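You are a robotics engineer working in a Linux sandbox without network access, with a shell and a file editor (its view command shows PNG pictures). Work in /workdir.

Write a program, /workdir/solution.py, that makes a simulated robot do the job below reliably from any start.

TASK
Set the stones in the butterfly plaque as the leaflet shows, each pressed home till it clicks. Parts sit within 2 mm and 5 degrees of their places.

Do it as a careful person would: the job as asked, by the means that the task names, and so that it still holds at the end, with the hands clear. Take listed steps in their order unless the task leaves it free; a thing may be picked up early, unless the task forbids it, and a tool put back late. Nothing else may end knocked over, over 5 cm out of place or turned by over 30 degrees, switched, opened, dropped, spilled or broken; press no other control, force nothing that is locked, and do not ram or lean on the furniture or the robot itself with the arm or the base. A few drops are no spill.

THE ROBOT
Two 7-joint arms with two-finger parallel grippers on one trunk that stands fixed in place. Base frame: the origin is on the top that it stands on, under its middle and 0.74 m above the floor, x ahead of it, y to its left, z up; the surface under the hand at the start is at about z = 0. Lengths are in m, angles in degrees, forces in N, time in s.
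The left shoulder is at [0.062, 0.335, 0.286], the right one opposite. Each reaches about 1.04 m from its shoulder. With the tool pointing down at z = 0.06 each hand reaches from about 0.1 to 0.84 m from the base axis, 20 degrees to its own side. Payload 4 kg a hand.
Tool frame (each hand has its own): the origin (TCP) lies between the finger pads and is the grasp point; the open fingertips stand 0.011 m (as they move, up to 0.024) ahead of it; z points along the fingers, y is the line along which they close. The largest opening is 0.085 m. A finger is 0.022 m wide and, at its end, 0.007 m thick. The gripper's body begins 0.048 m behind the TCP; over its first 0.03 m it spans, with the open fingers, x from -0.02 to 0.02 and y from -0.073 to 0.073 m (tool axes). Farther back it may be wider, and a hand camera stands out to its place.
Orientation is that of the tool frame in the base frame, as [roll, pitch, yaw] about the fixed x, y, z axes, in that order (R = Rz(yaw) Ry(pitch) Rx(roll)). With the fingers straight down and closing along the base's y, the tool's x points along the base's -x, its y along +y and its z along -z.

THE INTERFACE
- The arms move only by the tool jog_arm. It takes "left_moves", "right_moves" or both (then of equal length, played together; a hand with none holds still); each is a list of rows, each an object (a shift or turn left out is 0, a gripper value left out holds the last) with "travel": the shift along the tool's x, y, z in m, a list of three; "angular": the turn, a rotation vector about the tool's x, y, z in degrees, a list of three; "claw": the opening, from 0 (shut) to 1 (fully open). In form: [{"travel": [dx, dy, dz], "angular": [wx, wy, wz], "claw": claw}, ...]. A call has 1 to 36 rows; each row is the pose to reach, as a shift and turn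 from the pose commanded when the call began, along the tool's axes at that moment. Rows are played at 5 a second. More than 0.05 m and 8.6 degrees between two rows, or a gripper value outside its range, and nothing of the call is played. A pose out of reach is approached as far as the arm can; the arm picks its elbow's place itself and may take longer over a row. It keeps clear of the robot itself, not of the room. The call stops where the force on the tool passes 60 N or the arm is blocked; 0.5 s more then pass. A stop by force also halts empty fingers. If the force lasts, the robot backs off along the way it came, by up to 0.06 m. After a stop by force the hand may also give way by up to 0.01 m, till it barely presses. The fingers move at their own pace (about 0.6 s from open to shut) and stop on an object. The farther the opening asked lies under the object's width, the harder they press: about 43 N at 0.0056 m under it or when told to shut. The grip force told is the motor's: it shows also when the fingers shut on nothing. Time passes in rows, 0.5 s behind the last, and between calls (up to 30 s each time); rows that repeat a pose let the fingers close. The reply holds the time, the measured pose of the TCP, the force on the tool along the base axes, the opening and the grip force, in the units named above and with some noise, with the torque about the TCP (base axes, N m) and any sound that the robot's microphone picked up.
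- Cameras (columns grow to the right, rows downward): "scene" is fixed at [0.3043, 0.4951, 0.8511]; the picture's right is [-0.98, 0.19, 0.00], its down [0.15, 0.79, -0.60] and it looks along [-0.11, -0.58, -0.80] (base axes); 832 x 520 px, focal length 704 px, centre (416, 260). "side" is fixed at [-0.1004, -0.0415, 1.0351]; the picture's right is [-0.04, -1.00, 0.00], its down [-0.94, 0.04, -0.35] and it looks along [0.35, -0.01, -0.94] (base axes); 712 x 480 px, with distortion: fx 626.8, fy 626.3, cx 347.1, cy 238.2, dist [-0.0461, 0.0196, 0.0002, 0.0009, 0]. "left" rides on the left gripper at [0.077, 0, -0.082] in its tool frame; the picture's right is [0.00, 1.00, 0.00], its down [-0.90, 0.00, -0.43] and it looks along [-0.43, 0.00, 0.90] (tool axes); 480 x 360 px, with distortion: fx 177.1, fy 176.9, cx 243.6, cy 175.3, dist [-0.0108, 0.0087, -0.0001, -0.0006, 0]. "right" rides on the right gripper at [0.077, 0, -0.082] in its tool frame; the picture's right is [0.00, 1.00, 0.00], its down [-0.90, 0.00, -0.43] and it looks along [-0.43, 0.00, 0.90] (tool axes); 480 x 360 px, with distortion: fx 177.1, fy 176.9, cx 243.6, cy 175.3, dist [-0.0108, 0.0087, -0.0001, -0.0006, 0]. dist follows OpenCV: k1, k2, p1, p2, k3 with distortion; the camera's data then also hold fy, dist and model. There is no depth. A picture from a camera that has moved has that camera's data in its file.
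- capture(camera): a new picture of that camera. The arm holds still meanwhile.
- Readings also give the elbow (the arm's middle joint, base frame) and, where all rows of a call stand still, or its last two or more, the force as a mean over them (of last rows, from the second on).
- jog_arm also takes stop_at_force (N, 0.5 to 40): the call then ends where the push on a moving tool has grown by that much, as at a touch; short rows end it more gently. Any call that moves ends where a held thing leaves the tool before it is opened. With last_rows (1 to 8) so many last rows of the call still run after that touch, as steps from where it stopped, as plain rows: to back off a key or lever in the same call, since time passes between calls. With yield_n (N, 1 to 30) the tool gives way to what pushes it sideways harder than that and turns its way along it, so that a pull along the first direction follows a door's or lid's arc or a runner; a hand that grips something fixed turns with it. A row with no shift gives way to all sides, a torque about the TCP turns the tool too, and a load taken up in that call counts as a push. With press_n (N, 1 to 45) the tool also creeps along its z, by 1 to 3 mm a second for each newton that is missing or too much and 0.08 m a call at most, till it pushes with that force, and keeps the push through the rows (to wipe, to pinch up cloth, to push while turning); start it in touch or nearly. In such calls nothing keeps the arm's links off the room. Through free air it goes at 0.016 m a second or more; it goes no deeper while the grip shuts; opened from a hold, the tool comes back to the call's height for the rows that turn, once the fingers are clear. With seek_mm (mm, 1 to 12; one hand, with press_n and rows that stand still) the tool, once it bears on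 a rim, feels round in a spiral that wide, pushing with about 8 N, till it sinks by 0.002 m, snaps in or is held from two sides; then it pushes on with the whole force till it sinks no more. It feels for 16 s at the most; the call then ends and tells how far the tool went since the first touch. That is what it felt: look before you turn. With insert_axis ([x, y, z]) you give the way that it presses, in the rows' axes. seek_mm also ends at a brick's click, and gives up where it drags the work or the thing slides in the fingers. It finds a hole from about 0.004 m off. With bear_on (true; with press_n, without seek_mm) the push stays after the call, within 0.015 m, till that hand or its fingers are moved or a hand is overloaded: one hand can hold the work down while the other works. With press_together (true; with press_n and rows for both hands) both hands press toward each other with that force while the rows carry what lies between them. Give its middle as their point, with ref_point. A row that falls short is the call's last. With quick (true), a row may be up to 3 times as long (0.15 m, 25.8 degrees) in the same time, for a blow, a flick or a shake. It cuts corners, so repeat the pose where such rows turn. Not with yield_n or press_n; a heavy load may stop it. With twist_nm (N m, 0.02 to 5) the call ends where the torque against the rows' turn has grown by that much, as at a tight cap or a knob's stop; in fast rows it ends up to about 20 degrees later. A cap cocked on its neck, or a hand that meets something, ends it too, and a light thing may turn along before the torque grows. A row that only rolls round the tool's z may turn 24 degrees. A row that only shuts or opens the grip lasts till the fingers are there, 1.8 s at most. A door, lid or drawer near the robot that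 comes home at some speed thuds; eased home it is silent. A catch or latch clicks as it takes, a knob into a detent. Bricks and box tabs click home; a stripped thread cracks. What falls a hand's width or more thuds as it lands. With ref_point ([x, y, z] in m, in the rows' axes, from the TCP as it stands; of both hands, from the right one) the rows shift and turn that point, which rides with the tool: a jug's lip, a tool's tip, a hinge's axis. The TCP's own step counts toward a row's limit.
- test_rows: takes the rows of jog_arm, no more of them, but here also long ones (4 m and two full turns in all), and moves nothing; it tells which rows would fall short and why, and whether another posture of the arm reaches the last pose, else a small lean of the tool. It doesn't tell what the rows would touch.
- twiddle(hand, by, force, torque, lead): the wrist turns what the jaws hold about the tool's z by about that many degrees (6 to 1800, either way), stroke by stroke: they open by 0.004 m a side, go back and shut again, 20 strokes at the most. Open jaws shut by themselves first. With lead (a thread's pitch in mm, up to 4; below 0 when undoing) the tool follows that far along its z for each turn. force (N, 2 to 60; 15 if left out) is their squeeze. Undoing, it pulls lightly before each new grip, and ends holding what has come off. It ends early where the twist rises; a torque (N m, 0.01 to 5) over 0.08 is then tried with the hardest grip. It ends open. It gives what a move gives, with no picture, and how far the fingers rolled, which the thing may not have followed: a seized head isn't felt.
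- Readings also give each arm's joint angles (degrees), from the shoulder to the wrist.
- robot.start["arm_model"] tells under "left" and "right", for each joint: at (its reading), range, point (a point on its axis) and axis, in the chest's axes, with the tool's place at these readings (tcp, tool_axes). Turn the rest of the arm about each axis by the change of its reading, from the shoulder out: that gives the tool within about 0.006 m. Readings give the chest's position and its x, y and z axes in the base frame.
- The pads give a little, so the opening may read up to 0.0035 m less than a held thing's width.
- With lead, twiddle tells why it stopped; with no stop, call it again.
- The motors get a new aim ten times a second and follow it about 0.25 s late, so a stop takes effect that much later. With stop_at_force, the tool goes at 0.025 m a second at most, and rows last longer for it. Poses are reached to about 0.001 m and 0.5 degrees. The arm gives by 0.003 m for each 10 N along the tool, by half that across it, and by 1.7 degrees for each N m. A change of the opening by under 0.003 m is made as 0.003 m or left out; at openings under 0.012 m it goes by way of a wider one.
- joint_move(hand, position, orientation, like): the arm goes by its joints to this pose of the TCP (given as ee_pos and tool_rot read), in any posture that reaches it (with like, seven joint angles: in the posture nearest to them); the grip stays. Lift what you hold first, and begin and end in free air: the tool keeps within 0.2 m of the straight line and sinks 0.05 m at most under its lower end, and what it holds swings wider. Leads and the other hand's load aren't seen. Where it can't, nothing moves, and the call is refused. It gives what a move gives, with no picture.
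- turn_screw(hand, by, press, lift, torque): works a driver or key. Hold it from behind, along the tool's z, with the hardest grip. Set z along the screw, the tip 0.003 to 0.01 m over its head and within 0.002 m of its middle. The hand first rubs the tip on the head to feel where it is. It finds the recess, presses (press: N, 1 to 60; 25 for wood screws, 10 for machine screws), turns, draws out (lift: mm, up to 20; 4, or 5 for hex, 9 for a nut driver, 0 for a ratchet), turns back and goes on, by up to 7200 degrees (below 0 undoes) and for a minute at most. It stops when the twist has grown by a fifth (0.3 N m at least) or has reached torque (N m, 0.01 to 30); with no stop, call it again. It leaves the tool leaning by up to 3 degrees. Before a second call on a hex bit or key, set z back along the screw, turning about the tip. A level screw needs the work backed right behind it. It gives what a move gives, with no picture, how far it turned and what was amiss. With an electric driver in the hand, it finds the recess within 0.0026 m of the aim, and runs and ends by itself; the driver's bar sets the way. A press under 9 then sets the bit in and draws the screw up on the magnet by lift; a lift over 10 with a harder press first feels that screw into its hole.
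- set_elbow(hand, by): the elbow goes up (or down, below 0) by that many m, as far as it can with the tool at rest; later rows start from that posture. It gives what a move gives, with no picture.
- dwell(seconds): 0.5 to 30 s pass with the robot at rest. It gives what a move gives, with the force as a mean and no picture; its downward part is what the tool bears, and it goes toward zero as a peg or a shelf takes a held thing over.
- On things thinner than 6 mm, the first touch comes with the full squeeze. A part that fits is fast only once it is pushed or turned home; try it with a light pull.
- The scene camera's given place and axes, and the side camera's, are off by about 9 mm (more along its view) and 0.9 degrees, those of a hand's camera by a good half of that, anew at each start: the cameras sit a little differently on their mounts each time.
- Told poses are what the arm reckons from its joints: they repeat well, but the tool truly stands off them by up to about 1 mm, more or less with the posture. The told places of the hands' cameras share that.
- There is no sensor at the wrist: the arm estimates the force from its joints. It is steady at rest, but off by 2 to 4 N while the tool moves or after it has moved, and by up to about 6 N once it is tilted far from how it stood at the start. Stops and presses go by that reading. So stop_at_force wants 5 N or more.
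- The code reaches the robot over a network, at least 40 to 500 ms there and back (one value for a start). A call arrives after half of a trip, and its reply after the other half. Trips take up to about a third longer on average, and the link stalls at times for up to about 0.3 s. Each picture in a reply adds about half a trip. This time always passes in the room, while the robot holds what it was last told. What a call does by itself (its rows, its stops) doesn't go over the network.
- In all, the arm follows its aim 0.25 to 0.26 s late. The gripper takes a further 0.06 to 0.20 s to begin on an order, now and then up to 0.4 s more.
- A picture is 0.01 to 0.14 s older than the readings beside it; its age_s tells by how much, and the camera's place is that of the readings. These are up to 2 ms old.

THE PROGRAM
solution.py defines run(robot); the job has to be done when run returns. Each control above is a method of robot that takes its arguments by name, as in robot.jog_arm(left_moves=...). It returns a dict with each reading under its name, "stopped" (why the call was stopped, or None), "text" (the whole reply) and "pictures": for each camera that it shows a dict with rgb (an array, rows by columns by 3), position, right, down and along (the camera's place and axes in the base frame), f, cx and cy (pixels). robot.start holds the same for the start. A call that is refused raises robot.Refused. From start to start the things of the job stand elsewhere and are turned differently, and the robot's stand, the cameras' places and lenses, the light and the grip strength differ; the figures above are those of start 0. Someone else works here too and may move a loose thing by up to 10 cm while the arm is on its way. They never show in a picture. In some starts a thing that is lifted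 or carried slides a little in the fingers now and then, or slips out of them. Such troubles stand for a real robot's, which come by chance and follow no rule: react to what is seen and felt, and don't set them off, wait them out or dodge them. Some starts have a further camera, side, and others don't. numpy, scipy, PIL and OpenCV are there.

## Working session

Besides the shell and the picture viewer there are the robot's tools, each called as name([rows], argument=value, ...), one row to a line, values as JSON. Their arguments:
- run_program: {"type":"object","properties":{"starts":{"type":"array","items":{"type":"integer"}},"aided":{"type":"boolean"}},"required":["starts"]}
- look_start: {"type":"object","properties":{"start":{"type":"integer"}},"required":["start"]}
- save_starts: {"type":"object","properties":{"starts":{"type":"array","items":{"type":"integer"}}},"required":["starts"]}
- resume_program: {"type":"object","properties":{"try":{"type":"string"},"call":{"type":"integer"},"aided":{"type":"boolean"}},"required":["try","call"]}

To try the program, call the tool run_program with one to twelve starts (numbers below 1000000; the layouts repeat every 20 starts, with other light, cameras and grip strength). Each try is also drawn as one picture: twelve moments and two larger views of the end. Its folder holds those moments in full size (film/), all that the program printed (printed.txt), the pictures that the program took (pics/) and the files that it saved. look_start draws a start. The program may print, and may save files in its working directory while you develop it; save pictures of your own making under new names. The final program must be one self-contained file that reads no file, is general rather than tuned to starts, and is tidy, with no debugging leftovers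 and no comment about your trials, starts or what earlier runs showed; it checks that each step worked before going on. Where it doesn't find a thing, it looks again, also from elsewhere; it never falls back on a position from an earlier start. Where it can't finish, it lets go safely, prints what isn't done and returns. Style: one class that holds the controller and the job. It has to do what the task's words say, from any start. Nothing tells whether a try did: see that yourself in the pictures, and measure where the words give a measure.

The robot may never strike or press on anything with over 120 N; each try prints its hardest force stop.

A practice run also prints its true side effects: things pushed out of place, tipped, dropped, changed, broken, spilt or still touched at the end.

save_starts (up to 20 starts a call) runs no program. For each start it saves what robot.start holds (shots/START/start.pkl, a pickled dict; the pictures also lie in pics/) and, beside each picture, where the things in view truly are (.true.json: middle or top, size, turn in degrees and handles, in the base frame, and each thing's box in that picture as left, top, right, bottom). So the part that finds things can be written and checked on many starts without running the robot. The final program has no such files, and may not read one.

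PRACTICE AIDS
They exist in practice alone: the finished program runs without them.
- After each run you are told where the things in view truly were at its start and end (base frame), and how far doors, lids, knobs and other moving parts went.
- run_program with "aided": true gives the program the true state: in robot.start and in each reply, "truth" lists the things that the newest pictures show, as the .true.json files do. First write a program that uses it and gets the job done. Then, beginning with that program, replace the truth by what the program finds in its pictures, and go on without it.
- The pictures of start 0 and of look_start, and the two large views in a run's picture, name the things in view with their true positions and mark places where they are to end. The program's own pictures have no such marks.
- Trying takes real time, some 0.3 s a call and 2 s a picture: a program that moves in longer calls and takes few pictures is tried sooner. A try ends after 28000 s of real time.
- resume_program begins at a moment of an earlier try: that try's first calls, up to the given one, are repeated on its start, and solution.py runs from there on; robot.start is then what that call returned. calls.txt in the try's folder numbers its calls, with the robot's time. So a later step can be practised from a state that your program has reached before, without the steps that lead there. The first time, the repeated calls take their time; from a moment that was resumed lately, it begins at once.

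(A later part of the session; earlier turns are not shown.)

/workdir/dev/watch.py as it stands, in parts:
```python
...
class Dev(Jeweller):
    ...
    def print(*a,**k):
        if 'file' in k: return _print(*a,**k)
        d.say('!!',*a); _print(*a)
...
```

run_program(starts=[180,181,182,183,184,185,186,187,188,189])

```text
start 180: the program ran to its end; ended at 2191 s after 1047 calls; force stops 0; side effects: none; picture: runs/046_start180/film.png
truly, at the start (base frame, m): black round stone middle [0.329, 0.079, 0.008], turned -124.0 degrees; orange oval stone middle [0.188, 0.202, 0.008], turned -78.0 degrees; orange oval stone middle [0.309, -0.256, 0.013], turned 107.0 degrees; teal round stone middle [0.252, 0.161, 0.018], turned 25.0 degrees; pink round stone middle [0.168, 0.082, 0.018], turned 179.0 degrees; purple square stone middle [0.238, 0.113, 0.018], turned -167.0 degrees; white round stone middle [0.114, 0.184, 0.008], turned -69.0 degrees; teal round stone middle [0.167, -0.294, 0.018], turned -57.0 degrees; pink round stone middle [0.241, -0.198, 0.008], turned 1.0 degrees; purple square stone middle [0.155, -0.349, 0.009], turned 150.0 degrees; white round stone middle [0.131, -0.219, 0.008], turned 174.0 degrees; butterfly plaque leaflet middle [0.494, 0.024, 0.133], turned -86.0 degrees; stone board middle [0.22, -0.275, 0.005], turned -90.0 degrees; butterfly plaque middle [0.231, -0.07, 0.027], turned -90.0 degrees; setting block middle [0.23, -0.07, 0.015], turned -90.0 degrees; headscarf middle [0.388, -0.568, 0.026], its own corners [[0.467, -0.513, 0.005], [0.434, -0.589, 0.012], [0.344, -0.708, 0.003], [0.31, -0.52, 0.001]], 26% lying open
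truly, at the end (base frame, m): black round stone middle [0.28, -0.07, 0.034], turned -46.0 degrees; orange oval stone middle [0.24, -0.07, 0.034], turned -89.0 degrees; orange oval stone middle [0.194, -0.07, 0.034], turned -89.0 degrees; teal round stone middle [0.257, -0.112, 0.034], turned 42.0 degrees; pink round stone middle [0.282, -0.146, 0.034], turned -113.0 degrees; purple square stone middle [0.207, -0.034, 0.034], turned 180.0 degrees; white round stone middle [0.177, -0.014, 0.034], turned -8.0 degrees; teal round stone middle [0.257, -0.028, 0.034], turned -116.0 degrees; pink round stone middle [0.281, 0.006, 0.034], turned 161.0 degrees; purple square stone middle [0.207, -0.106, 0.034], turned -90.0 degrees; white round stone middle [0.177, -0.126, 0.034], turned -136.0 degrees
Step 3: the black stone lies on its setting and does not click
Step 6: the left arm found no way
Step 7: the left hand is off by 9 mm and 0 degrees
Step 7: the hand came down 3.4 mm off its goal; nothing stopped it
All the stones are set.

start 181: the program ran to its end; ended at 972 s after 563 calls; force stops 0; side effects: none; picture: runs/046_start181/film.png
truly, at the start (base frame, m): black round stone middle [0.371, 0.008, 0.008], turned -178.0 degrees; orange oval stone middle [0.244, 0.032, 0.018], turned 66.0 degrees; orange oval stone middle [0.442, -0.35, 0.009], turned -153.0 degrees; teal round stone middle [0.407, 0.148, 0.013], turned -127.0 degrees; pink round stone middle [0.313, 0.139, 0.018], turned -64.0 degrees; purple square stone middle [0.365, 0.062, 0.018], turned -127.0 degrees; white round stone middle [0.329, 0.084, 0.018], turned 39.0 degrees; teal round stone middle [0.346, -0.273, 0.018], turned 77.0 degrees; pink round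 stone middle [0.302, -0.349, 0.018], turned -14.0 degrees; purple square stone middle [0.241, -0.268, 0.018], turned 48.0 degrees; white round stone middle [0.24, -0.391, 0.008], turned 85.0 degrees; butterfly plaque leaflet middle [0.591, -0.15, 0.133], turned -92.0 degrees; stone board middle [0.32, -0.325, 0.005], turned -90.0 degrees; headscarf middle [0.488, -0.618, 0.026], its own corners [[0.567, -0.563, 0.005], [0.534, -0.639, 0.012], [0.444, -0.757, 0.003], [0.411, -0.57, 0.001]], 26% lying open; butterfly plaque middle [0.331, -0.12, 0.027], turned -90.0 degrees; setting block middle [0.33, -0.12, 0.015], turned -90.0 degrees
truly, at the end (base frame, m): black round stone middle [0.38, -0.12, 0.034], turned -4.0 degrees; orange oval stone middle [0.294, -0.121, 0.034], turned 92.0 degrees; orange oval stone middle [0.34, -0.12, 0.034], turned 91.0 degrees; teal round stone middle [0.357, -0.162, 0.034], turned -134.0 degrees; pink round stone middle [0.381, -0.044, 0.034], turned -106.0 degrees; purple square stone middle [0.307, -0.157, 0.034], turned -90.0 degrees; white round stone middle [0.277, -0.065, 0.034], turned 38.0 degrees; teal round stone middle [0.357, -0.078, 0.034], turned 79.0 degrees; pink round stone middle [0.382, -0.196, 0.034], turned 64.0 degrees; purple square stone middle [0.307, -0.085, 0.034], turned 90.0 degrees; white round stone middle [0.278, -0.177, 0.034], turned 144.0 degrees
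All the stones are set.

start 182: the program ran to its end; ended at 1312 s after 682 calls; force stops 0; side effects: none; picture: runs/046_start182/film.png
truly, at the start (base frame, m): black round stone middle [0.427, 0.086, 0.008], turned 144.0 degrees; orange oval stone middle [0.4, 0.215, 0.008], turned -101.0 degrees; orange oval stone middle [0.368, -0.33, 0.018], turned -147.0 degrees; teal round stone middle [0.268, 0.169, 0.018], turned -180.0 degrees; pink round stone middle [0.262, 0.095, 0.018], turned 74.0 degrees; purple square stone middle [0.363, 0.11, 0.018], turned 25.0 degrees; white round stone middle [0.423, 0.137, 0.008], turned -152.0 degrees; teal round stone middle [0.408, -0.247, 0.013], turned 99.0 degrees; pink round stone middle [0.303, -0.208, 0.008], turned 131.0 degrees; purple square stone middle [0.345, -0.259, 0.018], turned 83.0 degrees; white round stone middle [0.213, -0.258, 0.008], turned 108.0 degrees; stone board middle [0.32, -0.275, 0.005], turned -90.0 degrees; stone board middle [0.32, 0.128, 0.005], turned -92.0 degrees; butterfly plaque middle [0.331, -0.07, 0.027], turned -90.0 degrees; butterfly plaque leaflet middle [0.587, -0.055, 0.133], turned -86.0 degrees; setting block middle [0.33, -0.07, 0.015], turned -90.0 degrees
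truly, at the end (base frame, m): black round stone middle [0.381, -0.07, 0.034], turned 165.0 degrees; orange oval stone middle [0.341, -0.07, 0.034], turned -89.0 degrees; orange oval stone middle [0.295, -0.07, 0.034], turned -89.0 degrees; teal round stone middle [0.358, -0.112, 0.034], turned 173.0 degrees; pink round stone middle [0.382, 0.006, 0.034], turned 56.0 degrees; purple square stone middle [0.308, -0.106, 0.034], turned 0.0 degrees; white round stone middle [0.278, -0.014, 0.034], turned 31.0 degrees; teal round stone middle [0.358, -0.028, 0.034], turned 67.0 degrees; pink round stone middle [0.382, -0.146, 0.034], turned 156.0 degrees; purple square stone middle [0.308, -0.034, 0.034], turned 90.0 degrees; white round stone middle [0.278, -0.126, 0.034], turned 136.0 degrees
Step 1: the orange stone is not where it was seen
All the stones are set.

start 183: the program ran to its end; ended at 1280 s after 666 calls; force stops 0; side effects: none; picture: runs/046_start183/film.png
truly, at the start (base frame, m): black round stone middle [0.262, 0.215, 0.018], turned 61.0 degrees; orange oval stone middle [0.132, 0.301, 0.008], turned -60.0 degrees; orange oval stone middle [0.288, -0.267, 0.008], turned 101.0 degrees; teal round stone middle [0.312, 0.187, 0.013], turned -58.0 degrees; pink round stone middle [0.131, 0.247, 0.008], turned 149.0 degrees; purple square stone middle [0.231, 0.249, 0.018], turned 74.0 degrees; white round stone middle [0.229, 0.287, 0.018], turned -172.0 degrees; teal round stone middle [0.221, -0.182, 0.018], turned -91.0 degrees; pink round stone middle [0.31, -0.192, 0.008], turned -41.0 degrees; purple square stone middle [0.125, -0.228, 0.008], turned -61.0 degrees; white round stone middle [0.196, -0.109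, 0.008], turned -24.0 degrees; butterfly plaque leaflet middle [0.482, 0.088, 0.133], turned -98.0 degrees; stone board middle [0.22, 0.235, 0.005], turned -90.0 degrees; butterfly plaque middle [0.231, 0.03, 0.027], turned -90.0 degrees; setting block middle [0.23, 0.03, 0.015], turned -90.0 degrees; stone board middle [0.22, -0.175, 0.005], turned -90.0 degrees
truly, at the end (base frame, m): black round stone middle [0.281, 0.03, 0.034], turned 80.0 degrees; orange oval stone middle [0.195, 0.03, 0.034], turned -89.0 degrees; orange oval stone middle [0.241, 0.03, 0.034], turned -88.0 degrees; teal round stone middle [0.258, -0.012, 0.034], turned -78.0 degrees; pink round stone middle [0.282, -0.046, 0.034], turned 174.0 degrees; purple square stone middle [0.208, -0.006, 0.034], turned 90.0 degrees; white round stone middle [0.178, -0.026, 0.034], turned 126.0 degrees; teal round stone middle [0.257, 0.072, 0.034], turned -52.0 degrees; pink round stone middle [0.281, 0.106, 0.034], turned 16.0 degrees; purple square stone middle [0.207, 0.066, 0.034], turned 0.0 degrees; white round stone middle [0.177, 0.086, 0.034], turned 14.0 degrees
Step 2: the orange stone can't be made out under the hand
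All the stones are set.

start 184: the program ran to its end; ended at 1435 s after 695 calls; force stops 0; side effects: none; picture: runs/046_start184/film.png
truly, at the start (base frame, m): black round stone middle [0.349, 0.158, 0.008], turned 162.0 degrees; orange oval stone middle [0.369, 0.271, 0.018], turned 71.0 degrees; orange oval stone middle [0.206, -0.146, 0.008], turned -28.0 degrees; teal round stone middle [0.32, 0.261, 0.018], turned -90.0 degrees; pink round stone middle [0.299, 0.193, 0.018], turned -126.0 degrees; purple square stone middle [0.417, 0.219, 0.009], turned -52.0 degrees; white round stone middle [0.26, 0.158, 0.008], turned 98.0 degrees; teal round stone middle [0.309, -0.241, 0.013], turned 106.0 degrees; pink round stone middle [0.321, -0.101, 0.008], turned -7.0 degrees; purple square stone middle [0.396, -0.185, 0.018], turned -54.0 degrees; white round stone middle [0.25, -0.12, 0.018], turned 97.0 degrees; butterfly plaque leaflet middle [0.597, -0.012, 0.133], turned -87.0 degrees; butterfly plaque middle [0.331, 0.03, 0.027], turned -90.0 degrees; stone board middle [0.32, -0.175, 0.005], turned -90.0 degrees; setting block middle [0.33, 0.03, 0.015], turned -90.0 degrees; stone board middle [0.32, 0.235, 0.005], turned -90.0 degrees
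truly, at the end (base frame, m): black round stone middle [0.38, 0.029, 0.034], turned 123.0 degrees; orange oval stone middle [0.294, 0.029, 0.034], turned 91.0 degrees; orange oval stone middle [0.34, 0.029, 0.034], turned -89.0 degrees; teal round stone middle [0.357, 0.071, 0.034], turned -141.0 degrees; pink round stone middle [0.38, -0.047, 0.034], turned -77.0 degrees; purple square stone middle [0.306, -0.007, 0.034], turned 0.0 degrees; white round stone middle [0.277, 0.086, 0.034], turned 86.0 degrees; teal round stone middle [0.356, -0.013, 0.034], turned 163.0 degrees; pink round stone middle [0.381, 0.105, 0.034], turned -109.0 degrees; purple square stone middle [0.307, 0.065, 0.034], turned -90.0 degrees; white round stone middle [0.276, -0.026, 0.034], turned 109.0 degrees
All the stones are set.

start 185: the program ran to its end; ended at 999 s after 510 calls; force stops 0; side effects: none; picture: runs/046_start185/film.png
truly, at the start (base frame, m): black round stone middle [0.346, 0.13, 0.018], turned -108.0 degrees; orange oval stone middle [0.334, 0.098, 0.018], turned -91.0 degrees; orange oval stone middle [0.21, -0.207, 0.009], turned 0.0 degrees; teal round stone middle [0.229, 0.191, 0.018], turned 62.0 degrees; pink round stone middle [0.26, 0.101, 0.018], turned 75.0 degrees; purple square stone middle [0.314, 0.142, 0.018], turned -87.0 degrees; white round stone middle [0.354, 0.194, 0.008], turned 23.0 degrees; teal round stone middle [0.19, -0.33, 0.018], turned 120.0 degrees; pink round stone middle [0.285, -0.222, 0.018], turned -137.0 degrees; purple square stone middle [0.244, -0.292, 0.018], turned -80.0 degrees; white round stone middle [0.356, -0.316, 0.008], turned -48.0 degrees; butterfly plaque leaflet middle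 [0.539, 0.056, 0.133], turned -93.0 degrees; stone board middle [0.276, 0.136, 0.005], turned -98.0 degrees; stone board middle [0.264, -0.279, 0.005], turned -86.0 degrees; butterfly plaque middle [0.281, -0.07, 0.027], turned -90.0 degrees; setting block middle [0.28, -0.07, 0.015], turned -90.0 degrees
truly, at the end (base frame, m): black round stone middle [0.329, -0.071, 0.034], turned -95.0 degrees; orange oval stone middle [0.243, -0.071, 0.034], turned -90.0 degrees; orange oval stone middle [0.289, -0.071, 0.034], turned 91.0 degrees; teal round stone middle [0.307, -0.029, 0.034], turned 8.0 degrees; pink round stone middle [0.33, -0.147, 0.034], turned -10.0 degrees; purple square stone middle [0.256, -0.107, 0.034], turned -90.0 degrees; white round stone middle [0.226, -0.127, 0.034], turned -12.0 degrees; teal round stone middle [0.306, -0.113, 0.034], turned 72.0 degrees; pink round stone middle [0.331, 0.005, 0.034], turned -160.0 degrees; purple square stone middle [0.257, -0.035, 0.034], turned -90.0 degrees; white round stone middle [0.227, -0.015, 0.034], turned -99.0 degrees
All the stones are set.

start 186: the program ran to its end; ended at 1188 s after 650 calls; force stops 0; side effects: none; picture: runs/046_start186/film.png
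truly, at the start (base frame, m): black round stone middle [0.321, 0.222, 0.018], turned 141.0 degrees; orange oval stone middle [0.443, 0.223, 0.009], turned 74.0 degrees; orange oval stone middle [0.259, -0.155, 0.018], turned 92.0 degrees; teal round stone middle [0.409, 0.177, 0.013], turned -87.0 degrees; pink round stone middle [0.192, 0.198, 0.008], turned -90.0 degrees; purple square stone middle [0.287, 0.247, 0.018], turned -11.0 degrees; white round stone middle [0.226, 0.274, 0.008], turned -92.0 degrees; teal round stone middle [0.365, -0.216, 0.018], turned -87.0 degrees; pink round stone middle [0.284, -0.197, 0.018], turned 3.0 degrees; purple square stone middle [0.291, -0.118, 0.018], turned -66.0 degrees; white round stone middle [0.23, -0.247, 0.008], turned 166.0 degrees; butterfly plaque leaflet middle [0.577, -0.029, 0.133], turned -81.0 degrees; stone board middle [0.32, 0.235, 0.005], turned -90.0 degrees; butterfly plaque middle [0.331, 0.03, 0.027], turned -90.0 degrees; stone board middle [0.307, -0.165, 0.005], turned -85.0 degrees; setting block middle [0.33, 0.03, 0.015], turned -90.0 degrees
truly, at the end (base frame, m): black round stone middle [0.381, 0.03, 0.034], turned 101.0 degrees; orange oval stone middle [0.341, 0.03, 0.034], turned -89.0 degrees; orange oval stone middle [0.295, 0.03, 0.034], turned 90.0 degrees; teal round stone middle [0.358, 0.072, 0.034], turned 71.0 degrees; pink round stone middle [0.382, -0.046, 0.034], turned 71.0 degrees; purple square stone middle [0.308, -0.006, 0.034], turned 0.0 degrees; white round stone middle [0.278, -0.026, 0.034], turned 113.0 degrees; teal round stone middle [0.358, -0.012, 0.034], turned -37.0 degrees; pink round stone middle [0.382, 0.106, 0.034], turned 1.0 degrees;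 purple square stone middle [0.308, 0.066, 0.034], turned 0.0 degrees; white round stone middle [0.278, 0.086, 0.034], turned 88.0 degrees
Step 8: the pink stone can't be made out under the hand
All the stones are set.

start 187: the program ran to its end; ended at 1336 s after 691 calls; force stops 0; side effects: none; picture: runs/046_start187/film.png
truly, at the start (base frame, m): black round stone middle [0.272, 0.214, 0.008], turned -174.0 degrees; orange oval stone middle [0.259, 0.087, 0.018], turned 4.0 degrees; orange oval stone middle [0.229, -0.262, 0.011], turned -9.0 degrees; teal round stone middle [0.279, 0.16, 0.018], turned -105.0 degrees; pink round stone middle [0.211, 0.172, 0.008], turned -137.0 degrees; purple square stone middle [0.395, 0.11, 0.018], turned 75.0 degrees; white round stone middle [0.353, 0.098, 0.018], turned -164.0 degrees; teal round stone middle [0.409, -0.278, 0.013], turned 100.0 degrees; pink round stone middle [0.433, -0.191, 0.008], turned 132.0 degrees; purple square stone middle [0.215, -0.314, 0.009], turned 0.0 degrees; white round stone middle [0.321, -0.289, 0.018], turned 37.0 degrees; butterfly plaque leaflet middle [0.578, 0.041, 0.133], turned -97.0 degrees; stone board middle [0.319, 0.143, 0.005], turned -82.0 degrees; headscarf middle [0.488, -0.568, 0.026], its own corners [[0.567, -0.513, 0.005], [0.534, -0.589, 0.012], [0.444, -0.707, 0.003], [0.41, -0.52, 0.001]], 26% lying open; butterfly plaque middle [0.331, -0.07, 0.027], turned -90.0 degrees; stone board middle [0.32, -0.275, 0.005], turned -90.0 degrees
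truly, at the end (base frame, m): black round stone middle [0.381, -0.07, 0.034], turned -60.0 degrees; orange oval stone middle [0.295, -0.07, 0.034], turned 91.0 degrees; orange oval stone middle [0.341, -0.07, 0.034], turned 91.0 degrees; teal round stone middle [0.358, -0.028, 0.034], turned -125.0 degrees; pink round stone middle [0.382, -0.146, 0.034], turned 70.0 degrees; purple square stone middle [0.308, -0.034, 0.034], turned 90.0 degrees; white round stone middle [0.278, -0.126, 0.034], turned -135.0 degrees; teal round stone middle [0.358, -0.112, 0.034], turned -166.0 degrees; pink round stone middle [0.382, 0.006, 0.034], turned -33.0 degrees; purple square stone middle [0.308, -0.106, 0.034], turned 0.0 degrees; white round stone middle [0.278, -0.014, 0.034], turned 40.0 degrees
Step 4: stopped in row 6 (right hand): the held thing left the tool; the commanded pose is now the measured one
All the stones are set.

start 188: the program ran to its end; ended at 1271 s after 670 calls; force stops 0; side effects: none; picture: runs/046_start188/film.png
truly, at the start (base frame, m): black round stone middle [0.228, 0.25, 0.018], turned 132.0 degrees; orange oval stone middle [0.301, 0.219, 0.009], turned 61.0 degrees; orange oval stone middle [0.312, -0.235, 0.009], turned 91.0 degrees; teal round stone middle [0.281, 0.26, 0.018], turned 166.0 degrees; pink round stone middle [0.188, 0.235, 0.018], turned -129.0 degrees; purple square stone middle [0.114, 0.283, 0.008], turned 21.0 degrees; white round stone middle [0.225, 0.192, 0.018], turned -84.0 degrees; teal round stone middle [0.126, -0.206, 0.013], turned -118.0 degrees; pink round stone middle [0.208, -0.212, 0.018], turned 42.0 degrees; purple square stone middle [0.123, -0.113, 0.009],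 turned -34.0 degrees; white round stone middle [0.194, -0.11, 0.008], turned -178.0 degrees; butterfly plaque leaflet middle [0.48, -0.015, 0.133], turned -82.0 degrees; stone board middle [0.217, -0.18, 0.005], turned -89.0 degrees; butterfly plaque middle [0.231, 0.03, 0.027], turned -90.0 degrees; setting block middle [0.23, 0.03, 0.015], turned -90.0 degrees; stone board middle [0.209, 0.239, 0.005], turned -101.0 degrees
truly, at the end (base frame, m): black round stone middle [0.28, 0.029, 0.034], turned 151.0 degrees; orange oval stone middle [0.24, 0.029, 0.034], turned 91.0 degrees; orange oval stone middle [0.194, 0.029, 0.034], turned 91.0 degrees; teal round stone middle [0.257, 0.071, 0.034], turned 92.0 degrees; pink round stone middle [0.281, 0.105, 0.034], turned 153.0 degrees; purple square stone middle [0.207, 0.065, 0.034], turned -90.0 degrees; white round stone middle [0.177, -0.027, 0.034], turned -66.0 degrees; teal round stone middle [0.257, -0.013, 0.034], turned -134.0 degrees; pink round stone middle [0.281, -0.047, 0.034], turned 132.0 degrees; purple square stone middle [0.207, -0.007, 0.034], turned 0.0 degrees; white round stone middle [0.177, 0.085, 0.034], turned -67.0 degrees
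All the stones are set.

start 189: the program ran to its end; ended at 1380 s after 681 calls; force stops 0; side effects: none; picture: runs/046_start189/film.png
truly, at the start (base frame, m): black round stone middle [0.293, 0.107, 0.008], turned -147.0 degrees; orange oval stone middle [0.351, 0.137, 0.018], turned 144.0 degrees; orange oval stone middle [0.363, -0.144, 0.008], turned -100.0 degrees; teal round stone middle [0.231, 0.226, 0.013], turned 35.0 degrees; pink round stone middle [0.408, 0.219, 0.008], turned -33.0 degrees; purple square stone middle [0.346, 0.207, 0.018], turned -76.0 degrees; white round stone middle [0.318, 0.252, 0.008], turned 29.0 degrees; teal round stone middle [0.264, -0.321, 0.008], turned 164.0 degrees; pink round stone middle [0.39, -0.269, 0.018], turned 150.0 degrees; purple square stone middle [0.31, -0.193, 0.018], turned 130.0 degrees; white round stone middle [0.41, -0.24, 0.008], turned 83.0 degrees; butterfly plaque leaflet middle [0.582, -0.125, 0.133], turned -86.0 degrees; stone board middle [0.317, -0.225, 0.005], turned -94.0 degrees; stone board middle [0.32, 0.185, 0.005], turned -90.0 degrees; butterfly plaque middle [0.331, -0.02, 0.027], turned -90.0 degrees; headscarf middle [0.488, -0.518, 0.026], its own corners [[0.567, -0.463, 0.005], [0.534, -0.539, 0.012], [0.444, -0.657, 0.003], [0.41, -0.47, 0.001]], 26% lying open
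truly, at the end (base frame, m): black round stone middle [0.38, -0.019, 0.034], turned -140.0 degrees; orange oval stone middle [0.34, -0.02, 0.034], turned 92.0 degrees; orange oval stone middle [0.294, -0.021, 0.034], turned -88.0 degrees; teal round stone middle [0.357, -0.062, 0.034], turned 88.0 degrees; pink round stone middle [0.382, -0.095, 0.034], turned -95.0 degrees; purple square stone middle [0.307, -0.056, 0.034], turned -89.0 degrees; white round stone middle [0.278, -0.077, 0.034], turned -8.0 degrees; teal round stone middle [0.356, 0.022, 0.034], turned 132.0 degrees; pink round stone middle [0.38, 0.057, 0.034], turned -102.0 degrees; purple square stone middle [0.306, 0.016, 0.034], turned -180.0 degrees; white round stone middle [0.276, 0.035, 0.034], turned -58.0 degrees
Step 1: stopped in row 15 (right hand): the held thing left the tool; the commanded pose is now the measured one
Trying another way: the left hand is off by 5 mm and 1 degrees
All the stones are set.
```

```bash
cd /workdir && cmp solution.py dev/solution_v046.py && echo same
ls runs/046_start180; cat runs/046_start180/printed.txt; head -5 runs/046_start180/calls.txt; grep -c . runs/046_start180/calls.txt; for s in 180 181 182 183 184 185 186 187 188 189; do echo $s $(grep -ci click runs/046_start$s/calls.txt); done
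```

```text
same
calls.txt
film
film.png
pics
printed.txt
solution.py
Step 3: the black stone lies on its setting and does not click
Step 6: the left arm found no way
Step 7: the left hand is off by 9 mm and 0 degrees
Step 7: the hand came down 3.4 mm off its goal; nothing stopped it
All the stones are set.
1 2.1 s jog_arm
2 3.7 s jog_arm
3 8.1 s joint_move
4 12.4 s joint_move
5 13.8 s jog_arm
1044
180 0
181 0
182 0
183 0
184 0
185 0
186 0
187 0
188 0
189 0
```

```bash
cd /workdir && cat src/g_job.py
```

```text
    # ------------------------------------------------------------ the job

    def turn_over(self, stone):
        """Moves a stone to a free spot and turns it toward upright; tells whether it could be taken."""
        grips, widths, costs = turning_grips(stone)
        way = next(self.ways_to_pick(stone, grips, widths, costs + releases(stone.kind, grips, widths)[2]), None)
        if way is not None:
            self.pick(stone, way)
            self.put_down()
        return way is not None

    def set_stone(self, stone):
        """Sets an upright stone as the next step asks; tells whether there was a way to try it."""
        ways = list(filter(None, map(self.way_to_seat, self.ways_to_pick(stone, *upright_grips(stone)))))
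        if not ways:
            return False
        way = min(ways, key=lambda way: way.cost)
        self.pick(stone, way.picking)
        if not self.insert(way):
            self.mishaps += 1
            self.put_down()
            stone.expected = 180
            return True
        if not self.clicked:
            self.press_on_top()
        self.loose = [other for other in self.loose if other is not stone]
        self.done, self.mishaps = self.done + 1, 0
        self.let_go()
        if not self.clicked:
            self.done -= 1
            raise RuntimeError("the %s stone has come out again" % stone.kind)
        return True

    def advance(self):
        """Does one thing toward the next step: sets its stone, turns it over, or clears the way to it."""
        kind = STEPS[self.done][0]
        stones = [stone for stone in self.loose if stone.kind == kind]
        if kind not in STONE_HUES and not stones:
            stones = [stone for stone in self.loose if stone.kind not in STONE_HUES and not stone.measured]
        if not stones:
            raise RuntimeError("no %s stone is in sight" % kind)
        stones.sort(key=lambda stone: stone.pose[2, 3] < BLOCK_TOP)
        stone = stones[self.mishaps // 2 % len(stones)]
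        self.measure(stone)
        ready = tilt_of(stone.pose) < 10 and not stone.doubtful
        if stone.kind != kind or ready and self.set_stone(stone) or self.turn_over(stone):
            return
        for other in self.loose:
            if other is not stone and length(other.pose[:3, 3] - stone.pose[:3, 3]) < 0.05:
                self.measure(other)
                if self.turn_over(other):
                    return
        raise RuntimeError("the fingers can't get at the %s stone" % kind)

    def recover(self):
        """After a mishap: frees the hand, putting down what it still holds."""
        self.ordered[self.hand] = self.told(self.hand)
        if self.is_holding():
            if self.tool()[2, 3] < 0.1:
                self.move(raised(self.tool(), 0.025))
            self.put_down()
        elif self.opening() < WIDEST - 0.005:
            self.let_go()

    def prepare(self):
        """Clears the view, finds the plaque and calibrates the hand cameras on it."""
        if self.block is None:
            self.make_room()
            self.overview()
        self.overview()
        for hand in sorted(HANDS, key=lambda hand: hand != self.hand):
            if not self.mount[hand].any():
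                self.calibrate(hand)

    def work(self):
        """Takes the steps in their order, with a look round after every trouble; a step that drags on is a mishap."""
        surveyed, tries, step = False, 0, 0
        while self.done < len(STEPS) and tries < 16:
            try:
                self.recover()
                if not all(mount.any() for mount in self.mount.values()):
                    self.prepare()
                if not surveyed:
                    self.survey(wide=self.mishaps > 0)
                    surveyed = True
                self.advance()
            except self.troubles as trouble:
                print("Step %d: %s" % (self.done + 1, trouble))
                surveyed, self.mishaps = False, self.mishaps + 1
            tries, step = (tries + 1) * (step == self.done), self.done
            self.mishaps = max(self.mishaps, tries - 2)
        self.finish()

    def finish(self):
        """Leaves the hands empty and clear, and tells what isn't done."""
        for action in (self.recover, self.park):
            try:
                action()
            except self.troubles as trouble:
                print("While clearing the hands:", trouble)
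        left = [kind for kind, _, _ in STEPS[self.done:]]
        print("Not set: " + ", ".join(left) if left else "All the stones are set.")
```

View /workdir/runs/046_start180/film.png

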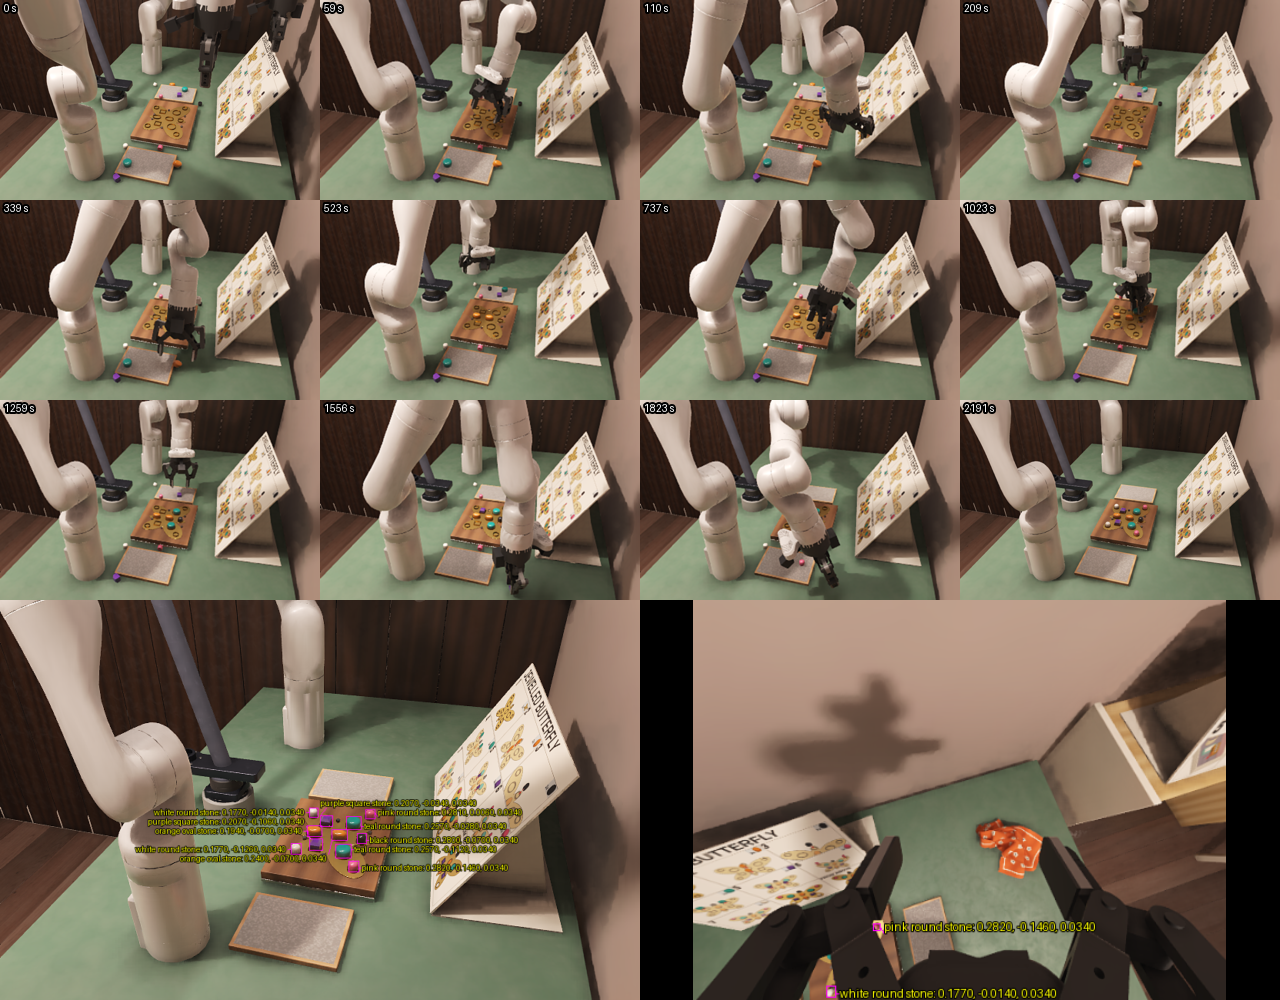

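```bash
cd /workdir && grep -n "click" solution.py; grep -n "open(\|pickle\|truth\|np.load\|imread\|imwrite" solution.py; grep -n "#" solution.py | grep -v -- "-----"
```

```text
5:setting till it clicks.  Lengths are in metres, poses are 4 x 4 matrices in the
924:        self.clicked = False
1068:            self.clicked = sounds.rfind("snap") > sounds.rfind("pop")
1617:        """Pushes down harder and harder till the stone clicks, then eases off; tells how far the tool sank."""
1620:            if self.clicked or self.force()[2] - rest > 47 or not self.send(shifted(self.aim(), -0.0025 * Z)[None]):
1627:        self.clicked = False
1636:            if self.held.kind == "orange" and not self.clicked:
1639:            if self.clicked or self.is_holding() and heights[-1] < max(ENTERED, max(heights) - 0.002):
1641:                if self.press() > 0.0014 or self.clicked:
1658:        if not self.clicked:
1659:            raise RuntimeError("the %s stone lies on its setting and does not click" % seat.kind)
1684:        if not self.clicked:
1689:        if not self.clicked:
20:# The robot.
34:# The work.  The plaque's x axis points to the butterfly's head.
54:# The handling.  A stone that is let go at a tilt costs by how much is then still to do with it.
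62:# The pictures.  Tints are logarithms of red and of blue over green, and of the brightness, less the mat's.
225:    if angle > 170:  # A half turn might go either way round.
```

```bash
cd /workdir && cat > /tmp/check046.py <<'E'
import numpy as np
from scipy.optimize import linear_sum_assignment as lsa
seats=dict(o=[(9,0),(-37,0)],b=[(49,0)],t=[(26,42),(26,-42)],u=[(-24,36),(-24,-36)],p=[(50,76),(50,-76)],w=[(-54,56),(-54,-56)])
order="bootpuwtpuw"
runs={
180:((231,-70),[(280,-70,-46),(240,-70,-89),(194,-70,-89),(257,-112,42),(282,-146,-113),(207,-34,180),(177,-14,-8),(257,-28,-116),(281,6,161),(207,-106,-90),(177,-126,-136)]),
181:((331,-120),[(380,-120,-4),(294,-121,92),(340,-120,91),(357,-162,-134),(381,-44,-106),(307,-157,-90),(277,-65,38),(357,-78,79),(382,-196,64),(307,-85,90),(278,-177,144)]),
182:((331,-70),[(381,-70,165),(341,-70,-89),(295,-70,-89),(358,-112,173),(382,6,56),(308,-106,0),(278,-14,31),(358,-28,67),(382,-146,156),(308,-34,90),(278,-126,136)]),
183:((231,30),[(281,30,80),(195,30,-89),(241,30,-88),(258,-12,-78),(282,-46,174),(208,-6,90),(178,-26,126),(257,72,-52),(281,106,16),(207,66,0),(177,86,14)]),
184:((331,30),[(380,29,123),(294,29,91),(340,29,-89),(357,71,-141),(380,-47,-77),(306,-7,0),(277,86,86),(356,-13,163),(381,105,-109),(307,65,-90),(276,-26,109)]),
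185:((281,-70),[(329,-71,-95),(243,-71,-90),(289,-71,91),(307,-29,8),(330,-147,-10),(256,-107,-90),(226,-127,-12),(306,-113,72),(331,5,-160),(257,-35,-90),(227,-15,-99)]),
186:((331,30),[(381,30,101),(341,30,-89),(295,30,90),(358,72,71),(382,-46,71),(308,-6,0),(278,-26,113),(358,-12,-37),(382,106,1),(308,66,0),(278,86,88)]),
187:((331,-70),[(381,-70,-60),(295,-70,91),(341,-70,91),(358,-28,-125),(382,-146,70),(308,-34,90),(278,-126,-135),(358,-112,-166),(382,6,-33),(308,-106,0),(278,-14,40)]),
188:((231,30),[(280,29,151),(240,29,91),(194,29,91),(257,71,92),(281,105,153),(207,65,-90),(177,-27,-66),(257,-13,-134),(281,-47,132),(207,-7,0),(177,85,-67)]),
189:((331,-20),[(380,-19,-140),(340,-20,92),(294,-21,-88),(357,-62,88),(382,-95,-95),(307,-56,-89),(278,-77,-8),(356,22,132),(380,57,-102),(306,16,-180),(276,35,-58)]),
}
for s,(c,st) in runs.items():
    st=np.array(st,float); P=[];Q=[];ang=[]
    for k in seats:
        idx=[i for i,x in enumerate(order) if x==k]
        a=st[idx,:2]-c; b=np.array(seats[k],float)
        r,cc=lsa(np.linalg.norm(a[:,None]-b,axis=2)); P+=list(a[r]); Q+=list(b[cc])
        if k=='o': ang+=list(st[idx,2]%180-90)
        if k=='u': ang+=list((st[idx,2]+45)%90-45)
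    P,Q=np.array(P),np.array(Q)
    raw=np.linalg.norm(P-Q,axis=1).max()
    p,q=P-P.mean(0),Q-Q.mean(0); th=np.arctan2((q[:,0]*p[:,1]-q[:,1]*p[:,0]).sum(),(p*q).sum())
    R=np.array([[np.cos(th),-np.sin(th)],[np.sin(th),np.cos(th)]])
    print(s,'against plaque at start: %.1f mm'%raw,'| after rigid fit: %.1f mm (shift %s, %.1f deg)'%(np.linalg.norm(p-q@R.T,axis=1).max(),np.round(P.mean(0)-Q.mean(0),1),np.degrees(th)),'| worst turn %.0f deg'%np.abs(ang).max())
E
python3 /tmp/check046.py
```

```text
180 against plaque at start: 1.0 mm | after rigid fit: 0.8 mm (shift [0.1 0. ], 0.1 deg) | worst turn 1 deg
181 against plaque at start: 1.4 mm | after rigid fit: 0.6 mm (shift [ 0.2 -0.5], 0.5 deg) | worst turn 2 deg
182 against plaque at start: 1.0 mm | after rigid fit: 0.0 mm (shift [1. 0.], 0.0 deg) | worst turn 1 deg
183 against plaque at start: 1.0 mm | after rigid fit: 0.5 mm (shift [0.6 0. ], 0.3 deg) | worst turn 2 deg
184 against plaque at start: 1.4 mm | after rigid fit: 0.6 mm (shift [-0.4 -0.8], -0.4 deg) | worst turn 1 deg
185 against plaque at start: 1.4 mm | after rigid fit: 0.5 mm (shift [-0.6 -1. ], -0.3 deg) | worst turn 1 deg
186 against plaque at start: 1.0 mm | after rigid fit: 0.0 mm (shift [1. 0.], 0.0 deg) | worst turn 1 deg
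187 against plaque at start: 1.0 mm | after rigid fit: 0.0 mm (shift [1. 0.], 0.0 deg) | worst turn 1 deg
188 against plaque at start: 1.0 mm | after rigid fit: 0.0 mm (shift [ 0. -1.], 0.0 deg) | worst turn 1 deg
189 against plaque at start: 1.4 mm | after rigid fit: 0.6 mm (shift [-0.2  0. ], 0.9 deg) | worst turn 2 deg
```

```bash
cd /workdir && for s in 180 181 182 183 184 185 186 187 188 189; do cmp solution.py runs/046_start$s/solution.py && echo -n "$s same; "; done; echo; cat runs/046_start18?/printed.txt | sort | uniq -c
```

```text
180 same; 181 same; 182 same; 183 same; 184 same; 185 same; 186 same; 187 same; 188 same; 189 same; 
     10 All the stones are set.
      1 Step 1: stopped in row 15 (right hand): the held thing left the tool; the commanded pose is now the measured one
      1 Step 1: the orange stone is not where it was seen
      1 Step 2: the orange stone can't be made out under the hand
      1 Step 3: the black stone lies on its setting and does not click
      1 Step 4: stopped in row 6 (right hand): the held thing left the tool; the commanded pose is now the measured one
      1 Step 6: the left arm found no way
      1 Step 7: the hand came down 3.4 mm off its goal; nothing stopped it
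      1 Step 7: the left hand is off by 9 mm and 0 degrees
      1 Step 8: the pink stone can't be made out under the hand
      1 Trying another way: the left hand is off by 5 mm and 1 degrees
```

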